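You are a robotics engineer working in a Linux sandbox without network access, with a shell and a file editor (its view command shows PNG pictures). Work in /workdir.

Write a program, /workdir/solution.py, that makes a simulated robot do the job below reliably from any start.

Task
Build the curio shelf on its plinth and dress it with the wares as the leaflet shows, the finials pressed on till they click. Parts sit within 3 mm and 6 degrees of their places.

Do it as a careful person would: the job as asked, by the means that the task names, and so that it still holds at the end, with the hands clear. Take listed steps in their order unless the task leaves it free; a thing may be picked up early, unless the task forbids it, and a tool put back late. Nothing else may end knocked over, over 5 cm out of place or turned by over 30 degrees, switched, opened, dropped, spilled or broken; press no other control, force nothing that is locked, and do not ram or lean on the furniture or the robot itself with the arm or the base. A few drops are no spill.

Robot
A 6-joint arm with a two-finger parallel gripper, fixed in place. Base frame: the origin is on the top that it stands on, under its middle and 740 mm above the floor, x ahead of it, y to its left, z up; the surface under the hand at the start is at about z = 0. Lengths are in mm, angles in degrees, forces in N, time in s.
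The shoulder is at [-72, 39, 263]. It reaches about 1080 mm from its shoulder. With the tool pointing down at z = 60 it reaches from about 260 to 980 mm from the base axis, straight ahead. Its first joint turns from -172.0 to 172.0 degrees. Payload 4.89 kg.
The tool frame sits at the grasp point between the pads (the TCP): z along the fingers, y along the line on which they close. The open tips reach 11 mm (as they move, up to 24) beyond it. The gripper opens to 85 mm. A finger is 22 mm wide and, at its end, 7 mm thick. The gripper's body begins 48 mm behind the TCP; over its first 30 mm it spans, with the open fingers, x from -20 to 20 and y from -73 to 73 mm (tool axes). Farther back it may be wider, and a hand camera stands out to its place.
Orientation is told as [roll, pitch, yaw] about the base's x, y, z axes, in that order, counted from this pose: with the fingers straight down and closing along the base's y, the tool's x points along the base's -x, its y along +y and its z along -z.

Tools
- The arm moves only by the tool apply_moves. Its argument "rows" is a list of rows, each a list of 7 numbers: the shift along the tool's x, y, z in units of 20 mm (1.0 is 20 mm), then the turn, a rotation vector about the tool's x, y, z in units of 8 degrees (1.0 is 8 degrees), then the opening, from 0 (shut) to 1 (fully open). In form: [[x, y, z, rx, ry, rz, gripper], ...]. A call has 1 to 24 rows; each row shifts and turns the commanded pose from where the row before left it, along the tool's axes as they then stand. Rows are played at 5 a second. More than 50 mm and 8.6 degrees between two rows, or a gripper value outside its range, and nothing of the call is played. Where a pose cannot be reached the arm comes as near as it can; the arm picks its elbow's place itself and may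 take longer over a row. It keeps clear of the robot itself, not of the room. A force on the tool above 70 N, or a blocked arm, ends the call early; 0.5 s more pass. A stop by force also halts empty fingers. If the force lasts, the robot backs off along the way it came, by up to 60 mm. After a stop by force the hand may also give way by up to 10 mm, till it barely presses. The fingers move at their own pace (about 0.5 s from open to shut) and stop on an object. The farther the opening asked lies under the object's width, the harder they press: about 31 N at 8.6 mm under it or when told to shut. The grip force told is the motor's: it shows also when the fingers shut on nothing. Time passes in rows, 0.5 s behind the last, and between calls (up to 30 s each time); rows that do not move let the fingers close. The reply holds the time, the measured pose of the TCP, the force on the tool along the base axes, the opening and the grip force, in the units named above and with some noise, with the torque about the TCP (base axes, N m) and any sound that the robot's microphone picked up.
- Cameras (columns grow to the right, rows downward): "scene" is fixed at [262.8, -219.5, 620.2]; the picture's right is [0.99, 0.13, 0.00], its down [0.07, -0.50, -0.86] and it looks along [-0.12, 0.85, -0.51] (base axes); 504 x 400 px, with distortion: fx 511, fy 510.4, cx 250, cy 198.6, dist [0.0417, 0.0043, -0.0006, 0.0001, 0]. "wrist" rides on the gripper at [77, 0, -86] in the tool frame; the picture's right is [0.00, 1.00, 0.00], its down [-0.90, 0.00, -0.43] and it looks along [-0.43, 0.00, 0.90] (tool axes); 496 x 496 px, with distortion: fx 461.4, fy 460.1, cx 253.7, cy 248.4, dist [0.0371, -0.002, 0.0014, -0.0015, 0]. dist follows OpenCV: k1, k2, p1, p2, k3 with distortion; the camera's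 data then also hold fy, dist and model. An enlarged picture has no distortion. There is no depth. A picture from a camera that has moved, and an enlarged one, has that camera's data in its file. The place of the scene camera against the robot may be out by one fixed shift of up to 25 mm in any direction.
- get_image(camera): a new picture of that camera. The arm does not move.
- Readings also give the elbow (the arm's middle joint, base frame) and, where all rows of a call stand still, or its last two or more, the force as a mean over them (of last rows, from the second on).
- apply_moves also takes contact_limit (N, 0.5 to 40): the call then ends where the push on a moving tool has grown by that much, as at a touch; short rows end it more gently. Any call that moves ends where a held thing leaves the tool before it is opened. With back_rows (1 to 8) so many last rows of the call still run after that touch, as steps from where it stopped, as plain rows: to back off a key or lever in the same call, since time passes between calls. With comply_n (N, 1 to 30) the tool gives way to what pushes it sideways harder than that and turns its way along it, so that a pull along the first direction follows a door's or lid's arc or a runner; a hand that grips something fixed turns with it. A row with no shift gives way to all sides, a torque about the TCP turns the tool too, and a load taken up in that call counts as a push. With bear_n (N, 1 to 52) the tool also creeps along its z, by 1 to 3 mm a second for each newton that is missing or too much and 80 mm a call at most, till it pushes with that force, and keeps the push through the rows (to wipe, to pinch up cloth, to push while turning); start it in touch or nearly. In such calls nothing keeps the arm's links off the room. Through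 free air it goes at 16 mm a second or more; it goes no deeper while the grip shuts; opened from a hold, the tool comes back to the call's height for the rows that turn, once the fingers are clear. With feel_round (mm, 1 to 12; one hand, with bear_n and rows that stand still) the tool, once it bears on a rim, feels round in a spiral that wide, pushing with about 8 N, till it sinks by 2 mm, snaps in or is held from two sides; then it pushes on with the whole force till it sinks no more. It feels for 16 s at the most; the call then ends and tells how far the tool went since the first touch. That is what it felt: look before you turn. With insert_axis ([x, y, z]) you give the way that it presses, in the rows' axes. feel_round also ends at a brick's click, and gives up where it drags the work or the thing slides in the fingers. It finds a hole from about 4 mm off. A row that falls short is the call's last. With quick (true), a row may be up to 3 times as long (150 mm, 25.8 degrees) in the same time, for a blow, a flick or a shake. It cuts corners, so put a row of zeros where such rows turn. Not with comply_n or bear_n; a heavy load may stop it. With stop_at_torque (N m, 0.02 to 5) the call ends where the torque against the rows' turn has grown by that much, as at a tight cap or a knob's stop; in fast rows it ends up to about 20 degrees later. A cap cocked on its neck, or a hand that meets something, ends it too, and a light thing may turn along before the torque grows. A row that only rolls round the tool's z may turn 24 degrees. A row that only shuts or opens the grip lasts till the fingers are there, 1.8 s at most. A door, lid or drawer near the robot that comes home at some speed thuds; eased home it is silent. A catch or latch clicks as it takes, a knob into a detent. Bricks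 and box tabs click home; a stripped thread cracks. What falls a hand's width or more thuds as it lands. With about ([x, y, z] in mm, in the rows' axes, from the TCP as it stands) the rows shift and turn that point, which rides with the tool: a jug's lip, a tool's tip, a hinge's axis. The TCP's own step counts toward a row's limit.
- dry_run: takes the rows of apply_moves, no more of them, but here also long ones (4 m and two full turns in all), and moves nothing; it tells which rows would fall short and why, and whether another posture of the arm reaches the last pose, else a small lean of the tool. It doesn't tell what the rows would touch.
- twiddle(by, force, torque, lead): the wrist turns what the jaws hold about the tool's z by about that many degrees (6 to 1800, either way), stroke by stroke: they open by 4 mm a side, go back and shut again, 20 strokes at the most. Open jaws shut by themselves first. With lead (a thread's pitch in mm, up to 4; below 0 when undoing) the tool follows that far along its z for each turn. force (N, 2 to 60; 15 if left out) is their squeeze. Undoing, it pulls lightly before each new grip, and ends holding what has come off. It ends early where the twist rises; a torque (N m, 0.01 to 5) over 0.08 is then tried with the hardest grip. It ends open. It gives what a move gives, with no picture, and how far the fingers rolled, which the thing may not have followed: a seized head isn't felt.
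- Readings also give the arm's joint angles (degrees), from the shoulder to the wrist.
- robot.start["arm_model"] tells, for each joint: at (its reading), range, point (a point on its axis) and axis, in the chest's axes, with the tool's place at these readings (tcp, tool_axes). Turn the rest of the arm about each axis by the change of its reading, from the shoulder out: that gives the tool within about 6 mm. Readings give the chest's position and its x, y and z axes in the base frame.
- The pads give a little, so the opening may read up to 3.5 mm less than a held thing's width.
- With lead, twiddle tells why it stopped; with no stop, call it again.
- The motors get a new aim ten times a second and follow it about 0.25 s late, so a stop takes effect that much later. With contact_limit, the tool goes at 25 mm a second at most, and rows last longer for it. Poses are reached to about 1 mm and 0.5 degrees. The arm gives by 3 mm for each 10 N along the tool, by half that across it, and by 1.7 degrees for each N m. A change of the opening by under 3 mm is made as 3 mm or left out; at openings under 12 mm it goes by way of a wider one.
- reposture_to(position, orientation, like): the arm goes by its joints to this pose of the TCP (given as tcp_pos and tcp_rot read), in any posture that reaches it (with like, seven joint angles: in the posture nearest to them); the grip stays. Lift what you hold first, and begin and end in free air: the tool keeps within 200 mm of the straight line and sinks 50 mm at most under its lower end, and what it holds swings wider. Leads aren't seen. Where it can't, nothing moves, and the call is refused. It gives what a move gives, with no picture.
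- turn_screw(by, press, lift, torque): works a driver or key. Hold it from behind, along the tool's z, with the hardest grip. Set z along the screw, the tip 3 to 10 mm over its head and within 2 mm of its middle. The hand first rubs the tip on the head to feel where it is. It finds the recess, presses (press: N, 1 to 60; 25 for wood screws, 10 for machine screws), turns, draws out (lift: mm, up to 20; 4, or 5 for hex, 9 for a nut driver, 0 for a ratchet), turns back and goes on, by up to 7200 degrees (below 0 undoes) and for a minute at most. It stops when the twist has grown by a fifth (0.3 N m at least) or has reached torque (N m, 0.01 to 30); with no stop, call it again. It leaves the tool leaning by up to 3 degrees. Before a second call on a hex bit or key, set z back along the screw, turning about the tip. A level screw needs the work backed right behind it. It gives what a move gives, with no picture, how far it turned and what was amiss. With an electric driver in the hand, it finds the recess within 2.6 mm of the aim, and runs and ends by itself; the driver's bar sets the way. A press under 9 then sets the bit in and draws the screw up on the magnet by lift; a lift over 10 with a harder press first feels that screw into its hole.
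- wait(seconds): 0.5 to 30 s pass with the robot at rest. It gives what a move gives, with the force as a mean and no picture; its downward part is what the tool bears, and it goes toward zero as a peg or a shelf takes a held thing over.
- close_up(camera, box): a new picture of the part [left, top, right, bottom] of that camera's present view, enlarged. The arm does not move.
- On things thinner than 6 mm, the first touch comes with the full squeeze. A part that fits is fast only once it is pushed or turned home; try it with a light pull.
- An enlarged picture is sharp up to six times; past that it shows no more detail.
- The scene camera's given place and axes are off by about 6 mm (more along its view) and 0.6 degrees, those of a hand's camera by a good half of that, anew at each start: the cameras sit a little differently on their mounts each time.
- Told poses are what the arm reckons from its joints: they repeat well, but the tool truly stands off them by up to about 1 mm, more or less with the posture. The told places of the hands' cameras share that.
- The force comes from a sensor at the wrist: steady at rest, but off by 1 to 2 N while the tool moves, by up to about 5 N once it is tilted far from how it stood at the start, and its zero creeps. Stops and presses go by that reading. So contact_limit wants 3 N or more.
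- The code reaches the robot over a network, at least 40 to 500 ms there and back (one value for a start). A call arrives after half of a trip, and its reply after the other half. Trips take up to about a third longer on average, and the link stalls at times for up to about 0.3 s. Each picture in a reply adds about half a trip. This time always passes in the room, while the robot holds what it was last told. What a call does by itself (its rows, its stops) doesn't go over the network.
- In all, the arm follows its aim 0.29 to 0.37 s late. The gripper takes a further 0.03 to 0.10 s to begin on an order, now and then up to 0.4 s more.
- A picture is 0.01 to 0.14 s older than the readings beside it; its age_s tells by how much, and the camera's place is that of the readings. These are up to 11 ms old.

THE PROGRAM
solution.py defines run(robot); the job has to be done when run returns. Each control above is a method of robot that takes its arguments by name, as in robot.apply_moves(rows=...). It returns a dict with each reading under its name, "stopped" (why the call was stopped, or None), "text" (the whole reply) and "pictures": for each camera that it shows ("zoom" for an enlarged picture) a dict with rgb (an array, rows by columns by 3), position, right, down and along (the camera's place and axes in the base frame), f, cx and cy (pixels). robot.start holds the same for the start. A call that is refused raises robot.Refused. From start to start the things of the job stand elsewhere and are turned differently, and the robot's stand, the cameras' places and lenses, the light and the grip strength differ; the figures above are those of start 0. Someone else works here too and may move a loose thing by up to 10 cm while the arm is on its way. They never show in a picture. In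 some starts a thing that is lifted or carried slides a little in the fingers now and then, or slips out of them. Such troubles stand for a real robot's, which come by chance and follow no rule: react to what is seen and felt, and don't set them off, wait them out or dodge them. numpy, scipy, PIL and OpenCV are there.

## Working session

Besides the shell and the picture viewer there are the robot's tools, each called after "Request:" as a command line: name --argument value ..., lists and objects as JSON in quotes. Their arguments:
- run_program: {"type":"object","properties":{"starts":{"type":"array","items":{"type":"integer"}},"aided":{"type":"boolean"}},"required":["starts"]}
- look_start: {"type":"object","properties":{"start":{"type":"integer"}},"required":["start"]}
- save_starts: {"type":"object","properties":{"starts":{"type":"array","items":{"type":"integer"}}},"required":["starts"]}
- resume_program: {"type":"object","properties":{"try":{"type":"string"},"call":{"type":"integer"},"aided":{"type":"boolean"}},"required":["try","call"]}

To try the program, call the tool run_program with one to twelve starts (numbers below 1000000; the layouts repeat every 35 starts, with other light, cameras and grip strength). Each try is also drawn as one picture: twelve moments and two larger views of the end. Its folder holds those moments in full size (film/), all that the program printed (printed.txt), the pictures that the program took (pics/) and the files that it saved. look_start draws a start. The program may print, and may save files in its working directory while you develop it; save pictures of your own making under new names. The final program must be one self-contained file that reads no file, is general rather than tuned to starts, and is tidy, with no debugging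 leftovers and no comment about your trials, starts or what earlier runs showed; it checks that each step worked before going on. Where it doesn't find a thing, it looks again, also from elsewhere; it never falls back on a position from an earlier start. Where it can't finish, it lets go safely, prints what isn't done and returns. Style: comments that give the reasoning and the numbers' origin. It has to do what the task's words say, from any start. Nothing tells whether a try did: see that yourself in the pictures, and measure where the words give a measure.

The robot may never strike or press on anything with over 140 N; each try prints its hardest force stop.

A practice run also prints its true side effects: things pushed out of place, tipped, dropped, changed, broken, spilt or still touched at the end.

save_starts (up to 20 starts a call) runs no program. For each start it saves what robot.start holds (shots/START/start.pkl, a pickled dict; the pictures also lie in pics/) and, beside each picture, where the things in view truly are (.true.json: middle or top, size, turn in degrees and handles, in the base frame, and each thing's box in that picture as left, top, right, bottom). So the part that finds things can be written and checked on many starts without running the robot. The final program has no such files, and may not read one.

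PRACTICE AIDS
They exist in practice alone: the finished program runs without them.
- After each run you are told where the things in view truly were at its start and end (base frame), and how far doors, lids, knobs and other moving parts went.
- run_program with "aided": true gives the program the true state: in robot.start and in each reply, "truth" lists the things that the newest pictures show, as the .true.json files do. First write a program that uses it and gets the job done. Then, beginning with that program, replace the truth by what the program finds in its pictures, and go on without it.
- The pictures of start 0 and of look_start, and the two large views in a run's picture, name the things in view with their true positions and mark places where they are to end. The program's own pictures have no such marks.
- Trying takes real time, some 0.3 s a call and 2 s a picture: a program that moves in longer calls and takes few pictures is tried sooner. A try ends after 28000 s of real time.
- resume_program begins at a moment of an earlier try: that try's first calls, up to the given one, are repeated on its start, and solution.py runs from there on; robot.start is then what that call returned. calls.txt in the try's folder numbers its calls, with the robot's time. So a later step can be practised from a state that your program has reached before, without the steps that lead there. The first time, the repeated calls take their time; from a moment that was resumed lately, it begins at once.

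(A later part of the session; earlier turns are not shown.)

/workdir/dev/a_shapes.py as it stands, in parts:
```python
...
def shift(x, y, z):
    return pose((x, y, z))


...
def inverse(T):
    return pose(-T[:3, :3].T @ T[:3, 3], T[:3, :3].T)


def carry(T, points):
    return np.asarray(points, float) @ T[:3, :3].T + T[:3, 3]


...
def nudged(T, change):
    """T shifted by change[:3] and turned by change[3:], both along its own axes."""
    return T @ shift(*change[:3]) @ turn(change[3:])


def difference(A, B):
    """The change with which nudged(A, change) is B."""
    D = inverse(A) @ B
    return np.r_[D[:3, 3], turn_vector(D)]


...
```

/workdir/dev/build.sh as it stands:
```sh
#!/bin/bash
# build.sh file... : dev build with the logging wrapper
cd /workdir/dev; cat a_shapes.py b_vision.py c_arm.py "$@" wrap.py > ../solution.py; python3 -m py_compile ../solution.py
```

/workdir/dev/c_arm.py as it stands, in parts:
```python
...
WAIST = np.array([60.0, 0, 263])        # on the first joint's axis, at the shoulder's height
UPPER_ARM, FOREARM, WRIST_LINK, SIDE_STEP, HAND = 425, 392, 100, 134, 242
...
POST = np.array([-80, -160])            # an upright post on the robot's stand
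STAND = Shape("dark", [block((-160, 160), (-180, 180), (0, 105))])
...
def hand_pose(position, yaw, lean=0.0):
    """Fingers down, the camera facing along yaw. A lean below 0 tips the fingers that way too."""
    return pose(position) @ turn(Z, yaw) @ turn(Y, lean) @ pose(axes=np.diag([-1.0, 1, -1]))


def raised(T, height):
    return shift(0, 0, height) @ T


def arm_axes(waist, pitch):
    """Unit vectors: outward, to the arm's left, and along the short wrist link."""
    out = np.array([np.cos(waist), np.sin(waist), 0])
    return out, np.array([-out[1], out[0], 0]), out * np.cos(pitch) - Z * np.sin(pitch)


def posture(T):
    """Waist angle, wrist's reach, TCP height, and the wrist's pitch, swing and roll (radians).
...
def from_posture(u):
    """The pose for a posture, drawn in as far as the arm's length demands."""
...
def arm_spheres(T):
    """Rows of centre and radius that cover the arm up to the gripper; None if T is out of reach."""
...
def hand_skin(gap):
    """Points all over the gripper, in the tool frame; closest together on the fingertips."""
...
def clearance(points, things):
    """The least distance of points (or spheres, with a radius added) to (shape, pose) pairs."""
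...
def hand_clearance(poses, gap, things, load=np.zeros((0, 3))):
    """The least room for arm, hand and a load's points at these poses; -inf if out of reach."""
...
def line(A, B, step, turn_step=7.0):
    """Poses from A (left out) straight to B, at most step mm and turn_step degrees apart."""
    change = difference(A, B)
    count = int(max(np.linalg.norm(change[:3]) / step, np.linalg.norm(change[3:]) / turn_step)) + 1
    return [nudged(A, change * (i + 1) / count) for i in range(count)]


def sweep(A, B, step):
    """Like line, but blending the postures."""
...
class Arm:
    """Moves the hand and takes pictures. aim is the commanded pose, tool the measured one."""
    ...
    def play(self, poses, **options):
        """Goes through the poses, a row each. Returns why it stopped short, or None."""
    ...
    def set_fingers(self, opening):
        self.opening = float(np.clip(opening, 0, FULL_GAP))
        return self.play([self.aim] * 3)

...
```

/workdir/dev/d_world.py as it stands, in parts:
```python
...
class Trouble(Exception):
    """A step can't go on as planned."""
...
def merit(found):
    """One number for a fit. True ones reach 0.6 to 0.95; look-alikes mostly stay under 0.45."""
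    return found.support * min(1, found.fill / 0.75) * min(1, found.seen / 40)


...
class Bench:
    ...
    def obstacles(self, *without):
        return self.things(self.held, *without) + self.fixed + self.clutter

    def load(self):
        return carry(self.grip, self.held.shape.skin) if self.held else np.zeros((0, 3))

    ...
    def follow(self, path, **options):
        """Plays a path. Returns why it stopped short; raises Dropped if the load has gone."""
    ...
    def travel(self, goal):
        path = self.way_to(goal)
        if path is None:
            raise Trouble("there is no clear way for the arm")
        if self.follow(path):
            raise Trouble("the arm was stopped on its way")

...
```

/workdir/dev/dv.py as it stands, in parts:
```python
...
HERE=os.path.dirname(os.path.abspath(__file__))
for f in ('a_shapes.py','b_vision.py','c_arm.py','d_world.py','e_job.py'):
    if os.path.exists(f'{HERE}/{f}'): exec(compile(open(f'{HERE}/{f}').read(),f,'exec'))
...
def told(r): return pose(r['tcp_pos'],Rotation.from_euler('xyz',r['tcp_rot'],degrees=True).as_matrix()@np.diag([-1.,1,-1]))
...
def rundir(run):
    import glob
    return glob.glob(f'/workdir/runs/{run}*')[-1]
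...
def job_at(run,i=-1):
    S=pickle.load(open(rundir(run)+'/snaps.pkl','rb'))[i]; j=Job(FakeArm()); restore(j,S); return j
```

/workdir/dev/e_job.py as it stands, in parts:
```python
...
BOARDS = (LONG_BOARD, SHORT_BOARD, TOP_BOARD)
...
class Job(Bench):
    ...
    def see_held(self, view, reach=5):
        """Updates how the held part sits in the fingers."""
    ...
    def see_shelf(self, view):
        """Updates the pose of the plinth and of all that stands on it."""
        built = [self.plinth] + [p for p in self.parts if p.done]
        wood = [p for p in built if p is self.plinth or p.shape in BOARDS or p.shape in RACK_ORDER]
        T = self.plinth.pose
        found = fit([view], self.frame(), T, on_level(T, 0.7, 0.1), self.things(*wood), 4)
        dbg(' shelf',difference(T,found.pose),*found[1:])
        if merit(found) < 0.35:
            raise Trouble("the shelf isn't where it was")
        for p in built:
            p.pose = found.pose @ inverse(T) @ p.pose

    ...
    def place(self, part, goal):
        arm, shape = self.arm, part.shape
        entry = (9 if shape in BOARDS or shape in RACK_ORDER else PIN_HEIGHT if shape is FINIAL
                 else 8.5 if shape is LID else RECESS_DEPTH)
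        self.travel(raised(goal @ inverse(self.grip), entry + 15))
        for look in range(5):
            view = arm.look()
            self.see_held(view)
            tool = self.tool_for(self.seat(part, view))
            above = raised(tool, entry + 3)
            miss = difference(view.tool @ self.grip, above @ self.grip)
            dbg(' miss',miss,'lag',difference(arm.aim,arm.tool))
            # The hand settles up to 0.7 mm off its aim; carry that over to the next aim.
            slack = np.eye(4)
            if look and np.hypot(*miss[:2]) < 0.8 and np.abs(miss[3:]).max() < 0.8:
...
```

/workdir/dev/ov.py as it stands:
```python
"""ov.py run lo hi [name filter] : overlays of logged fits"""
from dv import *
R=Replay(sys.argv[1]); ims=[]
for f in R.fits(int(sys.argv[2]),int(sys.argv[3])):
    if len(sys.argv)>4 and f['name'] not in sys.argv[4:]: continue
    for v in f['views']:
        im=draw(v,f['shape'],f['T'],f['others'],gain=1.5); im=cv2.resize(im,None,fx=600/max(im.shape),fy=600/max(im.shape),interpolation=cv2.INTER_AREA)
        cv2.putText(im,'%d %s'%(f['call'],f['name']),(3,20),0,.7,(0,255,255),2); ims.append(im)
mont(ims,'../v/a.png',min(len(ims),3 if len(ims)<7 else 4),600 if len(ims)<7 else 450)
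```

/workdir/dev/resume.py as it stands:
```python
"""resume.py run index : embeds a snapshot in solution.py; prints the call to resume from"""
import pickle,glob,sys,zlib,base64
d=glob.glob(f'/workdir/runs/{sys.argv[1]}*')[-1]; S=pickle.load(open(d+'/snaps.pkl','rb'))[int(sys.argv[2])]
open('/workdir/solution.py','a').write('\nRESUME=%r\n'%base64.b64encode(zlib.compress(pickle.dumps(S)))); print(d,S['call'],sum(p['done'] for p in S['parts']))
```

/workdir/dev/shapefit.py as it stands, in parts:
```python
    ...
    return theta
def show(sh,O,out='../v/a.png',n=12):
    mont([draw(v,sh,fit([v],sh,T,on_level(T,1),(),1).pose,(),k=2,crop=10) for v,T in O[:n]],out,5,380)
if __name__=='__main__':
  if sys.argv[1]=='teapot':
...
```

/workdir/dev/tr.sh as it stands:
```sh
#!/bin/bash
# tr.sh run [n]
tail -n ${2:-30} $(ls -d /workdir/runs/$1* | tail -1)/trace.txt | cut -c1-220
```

Request:
run_program --starts '[27]' --aided true

```text
start 27: the program ran to its end; ended at 290 s after 149 calls; force stops 0; side effects: cs shelf low is still touched; picture: runs/017_start27/film.png
truly, at the start (base frame, mm): shelf plinth middle [262.0, -525.0, 11.0], turned -99.0 degrees; medium upright middle [385.0, -234.0, 48.0], turned -90.0 degrees; medium upright middle [385.0, -298.0, 48.0], turned -90.0 degrees; tallest upright middle [385.0, -170.0, 73.0], turned -90.0 degrees; short upright middle [385.0, -330.0, 38.0], turned -90.0 degrees; tall upright middle [385.0, -202.0, 63.0], turned -90.0 degrees; short upright middle [385.0, -266.0, 38.0], turned -90.0 degrees; long shelf board middle [268.0, -797.0, 5.0], turned -117.0 degrees; short shelf board middle [397.0, -766.0, 5.0], turned -75.0 degrees; top shelf board middle [420.0, -492.0, 9.0], turned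 81.0 degrees; show cup middle [262.0, -281.0, 14.0], turned -155.0 degrees; bud vase middle [176.0, -310.0, 40.0], turned -88.0 degrees; show teapot middle [117.0, -515.0, 25.0], turned 141.0 degrees; show teapot lid middle [70.0, -665.0, 14.0], turned 131.0 degrees; brass finial middle [166.0, -728.0, 8.0], turned -130.0 degrees; brass finial middle [31.0, -476.0, 8.0], turned 16.0 degrees
truly, at the end (base frame, mm): shelf plinth middle [262.0, -525.0, 11.0], turned -99.0 degrees; medium upright middle [280.0, -407.0, 52.0], turned -99.0 degrees; medium upright middle [262.0, -525.0, 52.0], turned -99.0 degrees; tallest upright middle [243.0, -644.0, 77.0], turned -99.0 degrees; short upright middle [385.0, -330.0, 38.0], turned -90.0 degrees; tall upright middle [385.0, -202.0, 63.0], turned -90.0 degrees; short upright middle [385.0, -266.0, 38.0], turned -90.0 degrees; long shelf board middle [269.0, -476.0, 111.0], turned -99.0 degrees; short shelf board middle [397.0, -766.0, 5.0], turned -75.0 degrees; top shelf board middle [420.0, -492.0, 9.0], turned 81.0 degrees; show cup middle [272.0, -466.0, 33.0], turned 40.0 degrees; show cup middle [88.0, -237.0, 14.0], turned 24.0 degrees; show cup middle [262.0, -281.0, 14.0], turned -155.0 degrees; bud vase middle [251.0, -587.0, 59.0], turned 52.0 degrees; show teapot middle [117.0, -515.0, 25.0], turned 141.0 degrees; show teapot lid middle [70.0, -665.0, 14.0], turned 131.0 degrees
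File "solution.py", line 1505, in run | job.build() | File "solution.py", line 1499, in build | self.place(part, goal) | File "solution.py", line 1427, in place | tool = self.tool_for(self.seat(part, view)) | File "solution.py", line 1400, in seat | self.see_shelf(view) | File "solution.py", line 1383, in see_shelf | raise Trouble("the shelf isn't where it was") | <run_path>.Trouble: the shelf isn't where it was | 
calls 150 real 148 cpu 39
```

```bash
cd /workdir/dev; ./tr.sh 017 58 | grep -v "stop stopped" | cut -c1-130; python3 ov.py 017 125 149 frame VASE LONG_BOARD
```

```text
[88]  refit [-0.2  -0.62 -0.92 -0.05 -0.18 -0.25] 1.00 1.0 443.71
[90]  at grip [-0.29  0.66 -0.39  0.03  0.14  0.25]
[91]  refit [ 0.52  0.12 -0.66  0.07  0.02  0.54] 0.98 0.9280449 417.15
[92]  gap 58.10 58 [-0.7  0.   0.8]
[94]  held [ 0.48  0.68 -0.24  0.05  0.04 -0.19] 0.95 0.9926494 436.26
[97]  held [-0.33 -0.02 -0.26  0.03  0.55 -0.16] 0.80 0.8783167 439.83
[97]  shelf [-0.2   0.42  0.01  0.    0.01  0.06] 0.95 1.0 378.73
[97]  miss [  1.7    1.39 -11.86  -0.26  -0.78   0.31] lag [ 0.22 -0.52 -0.41 -0.09  0.1   0.02]
[99]  held [ 0.04  0.07 -0.02  0.04 -0.01 -0.01] 0.81 0.9040228 440.21
[99]  shelf [-0.16 -0.01 -0.04  0.    0.01  0.03] 0.98 1.0 365.33
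[99]  miss [ 0.27  0.21  0.64 -0.23 -0.07  0.33] lag [-0.03 -0.34  0.11 -0.05  0.03  0.13]
[100]  down -0.16 [-0.22 -0.1   0.16 -0.14 -0.17 -0.21] [0.1 0.3 0.8] []
[103]  shelf [-0.94  0.    0.17  0.   -0.   -0.  ] 0.96 0.9951031 374.00
[103]  placed [ 1.15 -0.2  -0.71 -0.08 -0.04  0.07] 0.90 0.9862535 451.02
[103] == red cup 0 [-0. 90.  8.]
[105]  refit [ 0.   -0.23  0.25 -0.04 -0.07 -0.15] 0.95 0.9822945 309.78
[107]  at grip [-0.6   0.3  -0.29  0.12 -0.21  0.03]
[108]  refit [-0.28  0.24  0.29  0.   -0.02 -0.42] 0.95 0.8958603 309.13
[109]  gap 47.50 48 [-0.5 -0.3  0.7]
[111]  held [ 0.54 -0.08 -0.77  0.51  0.95  0.01] 0.91 0.902595 240.15
[114]  held [-0.16  0.44  0.84 -0.35 -0.7  -0.  ] 0.89 0.8326442 233.24
[114]  shelf [ 1.08 -0.65 -0.46 -0.    0.05 -0.08] 0.89 0.9973638 545.52
[114]  miss [  1.43  -2.23 -13.02   0.49   0.71   0.14] lag [ 0.68  0.04 -0.21  0.1  -0.04  0.05]
[116]  held [ 0.13 -0.2  -0.21 -0.11 -0.09  0.01] 0.89 0.8510263 233.11
[116]  shelf [-0.35  0.44 -0.04  0.    0.07  0.07] 0.96 0.9949495 443.19
[116]  miss [ 1.14  0.42  0.76 -0.14  0.13  0.1 ] lag [ 0.27 -0.5   0.06 -0.08  0.06  0.03]
[118]  held [ 0.04 -0.05 -0.08 -0.01 -0.04  0.01] 0.88 0.85779846 235.03
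[118]  shelf [ 0.09 -0.16 -0.14  0.    0.05  0.02] 0.98 0.99982727 458.99
[118]  miss [-0.08 -0.18  0.13 -0.09  0.2   0.09] lag [-0.21 -0.1  -0.12 -0.06 -0.05  0.01]
[119]  down -0.23 [-0.07  0.38  0.22 -0.11 -0.17  0.01] [0.2 0.2 1.3] []
[122]  shelf [-0.04 -0.36  0.13  0.02 -0.01 -0.1 ] 0.86 0.99581164 868.50
[122]  placed [-0.67 -0.25 -0.04 -0.09  0.4  60.05] 0.77 0.9850876 312.47
[122] == vase 12 [  8.  99. 131.]
[124]  refit [ 0.44 -0.47  0.34 -0.04 -0.    1.06] 0.66 0.85358876 214.68
[126]  at grip [-0.28  0.24  0.02  0.02 -0.1  -0.12]
[127]  refit [ 0.56 -0.33 -0.06 -0.03  0.05 -3.07] 0.79 0.77413464 208.44
[128]  gap 47.50 47 [-0.6 -0.6  0.1]
[130]  held [ 0.84 -1.22  1.78 -0.92 -0.69  0.  ] 0.72 0.79667956 159.26
[133]  held [ 0.55 -0.79 -1.42 -1.42 -1.55 -0.02] 0.57 0.94006747 162.05
[133]  shelf [-0.54  0.58  0.21 -0.02 -0.01 -0.07] 0.91 1.0 496.74
[133]  miss [ -1.7    0.28 -10.19   1.33   1.51   0.12] lag [ 0.05 -0.22 -0.13  0.08 -0.04 -0.  ]
[135]  held [-0.12  0.31  0.11  0.26  0.15  0.  ] 0.61 0.90251863 162.10
[135]  shelf [-0.34 -0.19 -0.02 -0.01  0.02 -0.02] 0.93 1.0 446.91
[135]  miss [ 0.29 -0.07  0.65 -0.16 -0.33  0.1 ] lag [-0.06  0.03 -0.   -0.03 -0.05  0.02]
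[136]  down 0.08 [-0.88 -0.04  0.15  0.14  0.12 -0.01] [ 0.8 -0.6  0.7] []
[139]  shelf [ 0.23 -0.27  0.37 -0.01 -0.05  0.02] 0.79 1.0 970.28
[139]  placed [  -0.57   -0.59   -0.      0.46   -0.03 -120.59] 0.83 0.9029584 190.60
[139] == long board 0.00 [ 0. 90. 32.]
[141]  refit [ 0.21  0.42  0.3  -0.01  0.06  0.05] 0.86 0.9645456 765.31
[143]  at grip [-0.    0.47  0.27 -0.06 -0.06 -0.07]
[144]  refit [ 0.27 -0.03 -0.1  -0.02 -0.18  0.01] 0.82 0.9563158 517.48
[145]  gap 58.10 58 [ 0.  -0.2  0. ]
[147]  held [ 0.37  0.66  0.6  -0.06 -0.14 -0.09] 0.83 0.9532978 459.95
[149]  held [ 0.05  0.04 -0.07 -0.16 -0.    0.04] 0.84 0.9898199 459.83
[149]  shelf [ 0.  0.  0.  0. -0.  0.] 0.00 0.00 0.00
```

View /workdir/v/a.png

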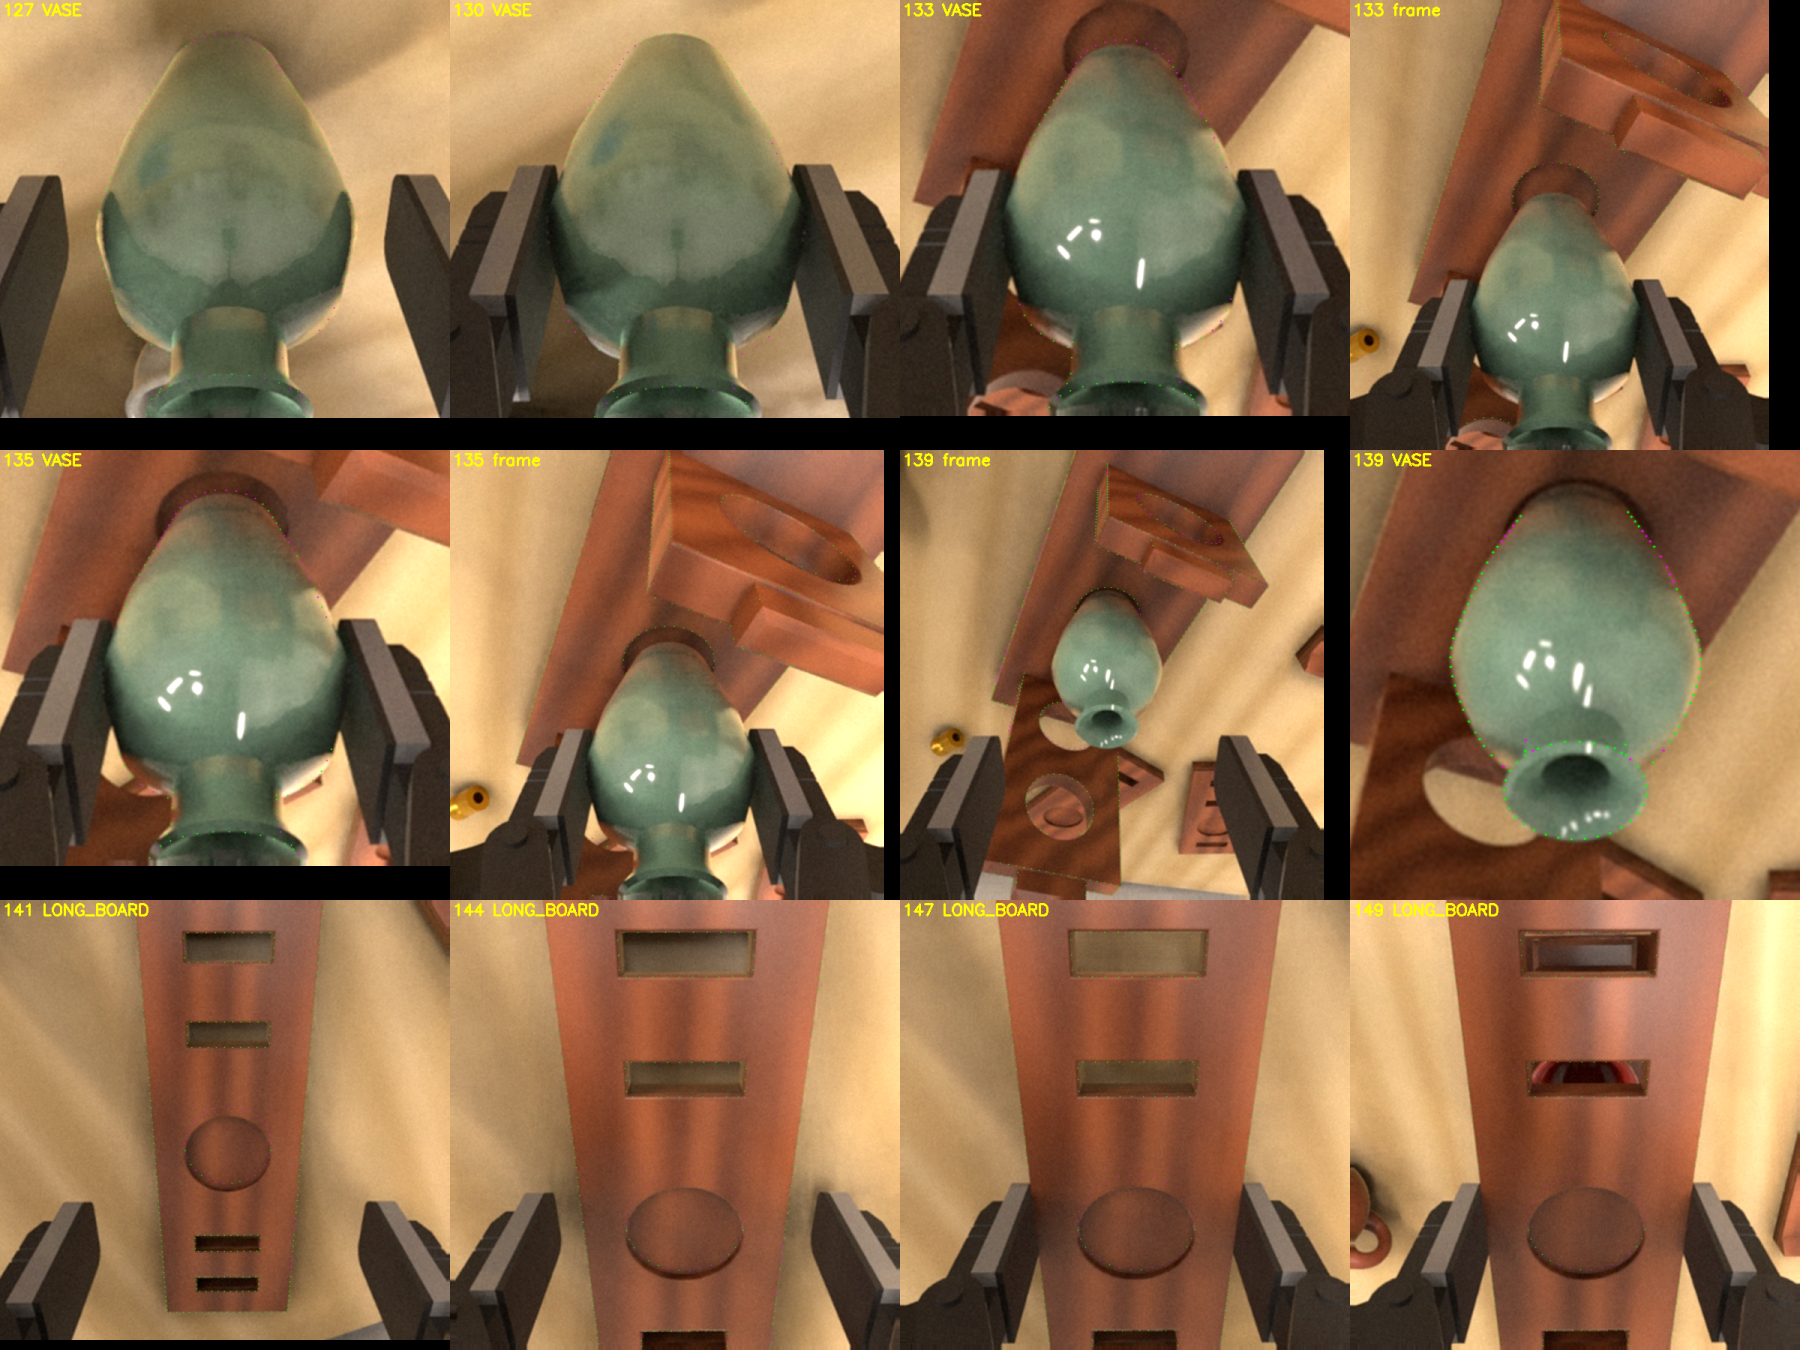

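```bash
cd /workdir/dev; python3 - <<'E'
s=open('e_job.py').read()
s=s.replace('''        if merit(found) < 0.35:
            raise Trouble("the shelf isn't where it was")
''','''        if found.seen < 150 and self.held and self.held.shape in BOARDS:
            return
        if merit(found) < 0.35:
            raise Trouble("the shelf isn't where it was")
''')
s=s.replace('''        self.travel(raised(goal @ inverse(self.grip), entry + 15))
        for look in range(5):
''','''        hover = raised(goal @ inverse(self.grip), entry + 15)
        if shape in BOARDS:
            aside = max((hover @ shift(0, y, 0) for y in (-60, 60)),
                        key=lambda T: hand_clearance([T], arm.gap, self.obstacles(), self.load()))
            self.travel(aside)
            view = arm.look()
            self.see_held(view)
            self.see_shelf(view)
            self.follow(line(arm.aim, hover, 15) + [hover])
        else:
            self.travel(hover)
        for look in range(5):
''')
open('e_job.py','w').write(s)
E
./build.sh d_world.py e_job.py; python3 resume.py 017 5
```

```text
/workdir/runs/017_start27 139 5
```

Request:
resume_program --try "017_start27" --call 139 --aided true

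```text
start 27: the program ran to its end; ended at 345 s after 48 calls; force stops 0; side effects: cs cup white is still touched; picture: runs/018_start27/film.png
truly, at the start (base frame, mm): shelf plinth middle [262.0, -525.0, 11.0], turned -99.0 degrees; medium upright middle [385.0, -234.0, 48.0], turned -90.0 degrees; medium upright middle [385.0, -298.0, 48.0], turned -90.0 degrees; tallest upright middle [385.0, -170.0, 73.0], turned -90.0 degrees; short upright middle [385.0, -330.0, 38.0], turned -90.0 degrees; tall upright middle [385.0, -202.0, 63.0], turned -90.0 degrees; short upright middle [385.0, -266.0, 38.0], turned -90.0 degrees; long shelf board middle [268.0, -797.0, 5.0], turned -117.0 degrees; short shelf board middle [397.0, -766.0, 5.0], turned -75.0 degrees; top shelf board middle [420.0, -492.0, 9.0], turned 81.0 degrees; show cup middle [262.0, -281.0, 14.0], turned -155.0 degrees; bud vase middle [176.0, -310.0, 40.0], turned -88.0 degrees; show teapot middle [117.0, -515.0, 25.0], turned 141.0 degrees; show teapot lid middle [70.0, -665.0, 14.0], turned 131.0 degrees; brass finial middle [166.0, -728.0, 8.0], turned -130.0 degrees; brass finial middle [31.0, -476.0, 8.0], turned 16.0 degrees
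truly, at the end (base frame, mm): shelf plinth middle [262.0, -525.0, 11.0], turned -99.0 degrees; medium upright middle [281.0, -407.0, 52.0], turned -99.0 degrees; short upright middle [385.0, -330.0, 38.0], turned -90.0 degrees; tall upright middle [277.0, -434.0, 137.0], turned -99.0 degrees; short upright middle [385.0, -266.0, 38.0], turned -90.0 degrees; long shelf board middle [269.0, -478.0, 87.0], turned -99.0 degrees; short shelf board middle [397.0, -766.0, 5.0], turned -75.0 degrees; top shelf board middle [420.0, -492.0, 9.0], turned 81.0 degrees; show cup middle [272.0, -466.0, 33.0], turned 40.0 degrees; show cup middle [89.0, -237.0, 48.0], turned 24.0 degrees; show cup middle [262.0, -281.0, 14.0], turned -155.0 degrees; show teapot middle [117.0, -515.0, 25.0], turned 141.0 degrees; brass finial middle [31.0, -476.0, 8.0], turned 16.0 degrees; upright holder middle [385.0, -250.0, 9.0], turned -90.0 degrees
File "solution.py", line 1517, in run | job.build() | File "solution.py", line 1511, in build | self.place(part, goal) | File "solution.py", line 1435, in place | self.travel(hover) | File "solution.py", line 1071, in travel | raise Trouble("the arm was stopped on its way") | <run_path>.Trouble: the arm was stopped on its way | 
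calls 49 real 40 cpu 6
```

```bash
cd /workdir/dev; ./tr.sh 018 34 | grep -v "stop stopped in row .*force on" | cut -c1-200; python3 - <<'E'
from dv import *
L=pickle.load(open(rundir('018')+'/log.pkl','rb')); print(L[-1][2]['text'])
j=job_at('018'); S=j.arm.tool; C=told(L[-2][2]) if 'tcp_pos' in L[-2][2] else told(L[-3][2])
for row in L[-1][1]['rows'][:12]:
    C=nudged(C,np.array(row[:6])*(20,20,20,8,8,8)); print(C[:3,3],np.degrees(posture(C)[[0,3,4,5]]))
E
```

```text
[19] == tall upright 0 [ 0. 90. 38.]
[21]  refit [-0.27 -0.26 -1.01  0.01 -0.08 -0.22] 0.75 0.9891866 415.49
[23]  at grip [-0.12  0.65 -0.31  0.09  0.13  0.18]
[24]  refit [-0.13 -0.19 -0.13  0.03  0.03  0.29] 0.70 0.8371181 438.92
[25]  gap 58.10 58 [-0.4 -0.3  0.2]
[27]  held [ 0.44  0.98  0.25 -0.07  0.06 -0.17] 0.67 0.94624746 406.13
[29]  held [-0.03 -0.05 -0.08 -0.07  0.01 -0.08] 0.59 1.0 402.73
[29]  shelf [-0.49  0.07 -0.1   0.01 -0.06  0.02] 0.79 1.0 827.92
[29]  support [ 0.38  0.5  -0.09 -0.   -0.01 -0.18] 0.80 1.0 342.24
[29]  miss [ -0.32   0.44 -12.53   0.22   0.02  -0.47] lag [-0.37  0.3  -0.45  0.09 -0.1  -0.23]
[31]  held [-0.08 -0.02  0.03 -0.04  0.04 -0.06] 0.58 1.0 402.61
[31]  shelf [ 0.19 -0.25 -0.05 -0.   -0.06 -0.03] 0.81 0.9966202 849.40
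[31]  support [-0.02  0.29  0.14 -0.   -0.03 -0.06] 0.91 1.0 380.67
[31]  miss [ 0.75 -0.64  0.33 -0.17 -0.41  0.01] lag [-0.1   0.4  -0.06 -0.07  0.13 -0.02]
[33]  held [-0.03  0.   -0.04 -0.    0.04 -0.09] 0.60 1.0 402.73
[33]  shelf [ 0.09  0.22 -0.09  0.01 -0.05 -0.  ] 0.88 0.99859834 848.55
[33]  support [-0.08 -0.03  0.11  0.   -0.02  0.05] 0.92 1.0 378.99
[33]  miss [ 0.69 -0.63  0.36 -0.48 -0.12  0.16] lag [ 0.11  0.16 -0.03 -0.2  -0.01 -0.03]
[35]  held [-0.01 -0.   -0.01 -0.02  0.01 -0.02] 0.57 1.0 402.79
[35]  shelf [ 0.12 -0.12 -0.27  0.   -0.03 -0.03] 0.88 1.0 848.84
[35]  support [-0.07  0.14  0.07 -0.   -0.01  0.04] 0.90 1.0 378.96
[35]  miss [ 0.33 -0.03  0.43 -0.09  0.12  0.2 ] lag [ 0.06  0.14  0.04  0.   -0.1   0.04]
[36]  down -1.13 [-0.31  0.03  1.13 -0.07 -0.25  0.12] [-0.8 -0.1  0.6] []
[39]  shelf [-0.02 -0.16  0.19 -0.02 -0.03 -0.05] 0.84 0.9992492 1426.30
[39]  support [ 0.16 -0.33 -0.    0.   -0.01  0.01] 0.73 1.0 630.23
[39]  placed [-0.59 -0.   -2.   -0.01  0.08 -0.2 ] 0.71 1.0 360.11
[39] == white cup 36 [ 31. 109. -27.]
[41]  refit [ 0.1  -0.31  1.15  0.03  0.02 -2.5 ] 0.83 1.0 279.34
[43]  at grip [ 0.69  0.14  0.28  0.15 -0.15  0.22]
[44]  refit [-0.13  0.49  0.52 -0.    0.    0.07] 0.74 0.8612285 285.17
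[45]  gap 47.50 48 [-2.2  0.1 -0.7]
[47]  held [ 1.05 -1.14 -4.22 -0.24 -0.17 -0.01] 0.86 0.94681853 216.02
[48] stop out of reach [  90.44 -240.43   69.15] [-2.3  0.4 -2.2]
t: 344.8
tcp_pos: [90.8, -241.4, 69.3]
tcp_rot: [-0.3, 35.8, -66.5]
ft_force: [-2.3, 0.4, -2.2]
moment: [0.11, -0.21, -0.21]
finger_gap: 47.5
grasp_force: 39.7
joint angles: [-97.2, 14.7, 0.0, 140.6, 123.6, 107.7, -25.7]
elbow: [54.0, -108.0, 674.0]
out of reach, approached as far as the arm can: row 1 (row 1: the arm would meet the robot's body; short by 24.0 mm and 0.0 degrees)
joints allow a turn about the tool's z of: [40.0, 0.0]
chest position: [-0.0, -0.1, 263.0]
chest axes: [[1.0, 0.0, 0.0], [0.0, 1.0, 0.0], [0.0, 0.0, 1.0]]
[  90.72 -241.47   94.07] [-97.16  31.77 107.67 -25.69]
[  90.74 -241.44  123.23] [-97.15  31.78 107.66 -25.68]
[  90.76 -241.41  152.4 ] [-97.15  31.78 107.66 -25.68]
[  90.78 -241.38  181.57] [-97.15  31.78 107.66 -25.68]
[  90.81 -241.35  210.73] [-97.14  31.78 107.66 -25.68]
[  90.83 -241.32  239.9 ] [-97.14  31.78 107.66 -25.67]
[  90.83 -241.32  239.9 ] [-97.14  31.78 107.66 -25.67]
[ 100.77 -265.18  239.92] [-95.66  32.23 106.14 -23.41]
[ 112.02 -288.75  239.93] [-94.17  32.69 104.63 -21.14]
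[ 124.56 -311.97  239.95] [-92.69  33.14 103.11 -18.87]
[ 138.39 -334.8   239.96] [-91.2   33.6  101.59 -16.61]
[ 153.48 -357.18  239.98] [-89.71  34.05 100.07 -14.33]
```

```bash
cd /workdir/dev; cat > x3.py <<'E'
def run(robot):
    arm=Arm(robot); global JOB; JOB=Job(arm)
    arm.play(sweep(arm.aim,hand_pose((330,-330,300),-50),45)); arm.set_fingers(64)
    rng=np.random.default_rng(0); out=[]
    while len(out)<900:
        b=rng.uniform(-110,-20); r=rng.uniform(190,420); z=rng.choice([rng.uniform(20,140),rng.uniform(20,330)])
        T=hand_pose(WAIST*(1,1,0)+[r*np.cos(np.radians(b)),r*np.sin(np.radians(b)),z],b+rng.uniform(-150,150),rng.choice([0,rng.uniform(-50,50),rng.uniform(-50,50)]))
        u=posture(T)
        if u[1]<90 or abs(u[5])>np.radians(165) or hand_clearance([hand_pose((500,0,300),0)],64,[])<0: continue
        if clearance(carry(T,hand_skin(64)),[(STAND,np.eye(4))])<0 or carry(T,hand_skin(64))[:,2].min()<0: continue
        mid=from_posture((posture(arm.aim)+u)/2); P=[arm.aim,mid,T]
        rows=[[*map(float,difference(A,B)/(20,20,20,8,8,8)),64/85] for A,B in zip(P,P[1:])]
        try: t=robot.robot.dry_run(rows=rows)['text']
        except robot.Refused as e: t='REFUSED '+str(e)
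        out.append((T,t))
    pickle.dump(out,open('dry.pkl','wb'))
E
./build.sh d_world.py e_job.py x3.py
```

```text
(no output)
```

Request:
run_program --starts '[27]' --aided true

```text
start 27: the program ran to its end; ended at 113 s after 903 calls; force stops 0; side effects: none; picture: runs/019_start27/film.png
truly, at the start (base frame, mm): shelf plinth middle [262.0, -525.0, 11.0], turned -99.0 degrees; medium upright middle [385.0, -234.0, 48.0], turned -90.0 degrees; medium upright middle [385.0, -298.0, 48.0], turned -90.0 degrees; tallest upright middle [385.0, -170.0, 73.0], turned -90.0 degrees; short upright middle [385.0, -330.0, 38.0], turned -90.0 degrees; tall upright middle [385.0, -202.0, 63.0], turned -90.0 degrees; short upright middle [385.0, -266.0, 38.0], turned -90.0 degrees; long shelf board middle [268.0, -797.0, 5.0], turned -117.0 degrees; short shelf board middle [397.0, -766.0, 5.0], turned -75.0 degrees; top shelf board middle [420.0, -492.0, 9.0], turned 81.0 degrees; show cup middle [262.0, -281.0, 14.0], turned -155.0 degrees; bud vase middle [176.0, -310.0, 40.0], turned -88.0 degrees; show teapot middle [117.0, -515.0, 25.0], turned 141.0 degrees; show teapot lid middle [70.0, -665.0, 14.0], turned 131.0 degrees; brass finial middle [166.0, -728.0, 8.0], turned -130.0 degrees; brass finial middle [31.0, -476.0, 8.0], turned 16.0 degrees
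truly, at the end (base frame, mm): shelf plinth middle [262.0, -525.0, 11.0], turned -99.0 degrees; medium upright middle [385.0, -234.0, 48.0], turned -90.0 degrees; medium upright middle [385.0, -298.0, 48.0], turned -90.0 degrees; tallest upright middle [385.0, -170.0, 73.0], turned -90.0 degrees; short upright middle [385.0, -330.0, 38.0], turned -90.0 degrees; tall upright middle [385.0, -202.0, 63.0], turned -90.0 degrees; short upright middle [385.0, -266.0, 38.0], turned -90.0 degrees; long shelf board middle [268.0, -797.0, 5.0], turned -117.0 degrees; short shelf board middle [397.0, -766.0, 5.0], turned -75.0 degrees; top shelf board middle [420.0, -492.0, 9.0], turned 81.0 degrees; show cup middle [468.0, -95.0, 14.0], turned 79.0 degrees; show cup middle [262.0, -281.0, 14.0], turned -155.0 degrees; bud vase middle [176.0, -310.0, 40.0], turned -88.0 degrees; show teapot middle [117.0, -515.0, 25.0], turned 141.0 degrees; show teapot lid middle [70.0, -665.0, 14.0], turned 131.0 degrees; brass finial middle [166.0, -728.0, 8.0], turned -130.0 degrees
calls 4 real 91 cpu 3
```

```bash
cd /workdir/dev; python3 - <<'E'
from dv import *
import re,collections
D=pickle.load(open(rundir('019')+'/dry.pkl','rb'))
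C=collections.Counter(re.sub(r'-?[\d.]+','#',t)[:330] for T,t in D)
for k,v in C.most_common(9): print(v,repr(k))
print(next(t for T,t in D if 'body' in t))
E
```

```text
572 'every row is in reach'
209 "would fall short: row # (row #: the arm would meet the robot's body; short by # mm and # degrees; no clear posture reaches the last pose from here; it does with the tool turned by [#, #, #] degrees about the base axes)"
50 "would fall short: row # (row #: the arm would meet the robot's body; short by # mm and # degrees; no clear posture reaches the last pose from here)"
48 "would fall short: row # (row #: the arm would meet the robot's body; short by # mm and # degrees; another posture of the arm reaches the last pose)"
11 "would fall short: row #, # (row #: the arm would meet the robot's body; short by # mm and # degrees; no clear posture reaches the last pose from here; it does with the tool turned by [#, #, #] degrees about the base axes)"
10 "would fall short: row #, # (row #: the arm would meet the robot's body; short by # mm and # degrees; no clear posture reaches the last pose from here)"
would fall short: row 2 (row 2: the arm would meet the robot's body; short by 69.0 mm and 31.0 degrees; no clear posture reaches the last pose from here; it does with the tool turned by [-6.0, 14.0, -2.0] degrees about the base axes)
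```

```bash
cd /workdir/dev; cat > t14.py <<'E'
from dv import *
import matplotlib; matplotlib.use('Agg'); import matplotlib.pyplot as plt
D=pickle.load(open(rundir('019')+'/dry.pkl','rb'))
def spheres(T):
    waist, reach, _, pitch, swing, roll = posture(T)
    out, left, link = arm_axes(waist, pitch)
    wrist = T[:3, 3] - HAND * T[:3, 2]; end = wrist - WRIST_LINK * link - SIDE_STEP * left
    stretch = np.linalg.norm(end - WAIST)
    lift = np.arctan2(end[2] - WAIST[2], (end - WAIST) @ out) + np.arccos(np.clip((stretch ** 2 + UPPER_ARM ** 2 - FOREARM ** 2) / (2 * stretch * UPPER_ARM),-1,1))
    elbow = WAIST + UPPER_ARM * (out * np.cos(lift) + Z * np.sin(lift))
    fore=np.linspace(elbow,end,30); upper=np.linspace(WAIST,elbow,30)+138*left
    skin=carry(T,hand_skin(64)); d=lambda A,B: np.linalg.norm(A[:,None]-B[None],axis=2).min()
    base=np.linspace((60,0,100),(60,0,300),20)
    sk=skin[::7]
    return dict(stand=clearance_big(skin),post=np.hypot(*(fore[:,:2]+7*left[:2]-POST).T).min(),stretch=stretch,out=(end-WAIST)@out,upper=d(sk,upper),fore=d(sk,fore),base=d(sk,base),elbowpost=np.hypot(*(elbow[:2]-POST)),handpost=np.hypot(*(sk[:,:2]-POST).T).min(),
        wupper=d(np.linspace(wrist-25*T[:3,2],wrist+110*T[:3,2],5),upper),z=T[2,3],ok=arm_spheres(T) is not None,swing=np.degrees(swing),pitch=np.degrees(pitch))
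def clearance_big(P): return np.linalg.norm(np.maximum(np.maximum(STAND.low-P,P-STAND.high),0),axis=1).min()
F=[spheres(T) for T,t in D]; bad=np.array(['short' in t for T,t in D]); K=list(F[0]); A={k:np.array([f[k] for f in F]) for k in K}
if __name__=='__main__':
  for k in K: print(k,'good min/2%',np.percentile(A[k][~bad].astype(float),[0,2,10,98,100]).round())
  print('model ok & bad',(A['ok']&bad).sum(),'model no & good',(~A['ok']&~bad).sum())
  fig,ax=plt.subplots(1,4,figsize=(18,4.5)); m=(A['post']>72)
  for a,(x,y) in zip(ax,(('stand','upper'),('stand','base'),('stretch','post'),('fore','upper'))):
    a.scatter(A[x][m],A[y][m],c=np.where(bad,'r','g')[m],s=8); a.set_xlabel(x); a.set_ylabel(y)
  plt.tight_layout(); plt.savefig('../v/a.png',dpi=90)
E
python3 t14.py
```

```text
Traceback (most recent call last):
  File "/workdir/dev/t14.py", line 2, in <module>
    import matplotlib; matplotlib.use('Agg'); import matplotlib.pyplot as plt
    ^^^^^^^^^^^^^^^^^
ModuleNotFoundError: No module named 'matplotlib'
```

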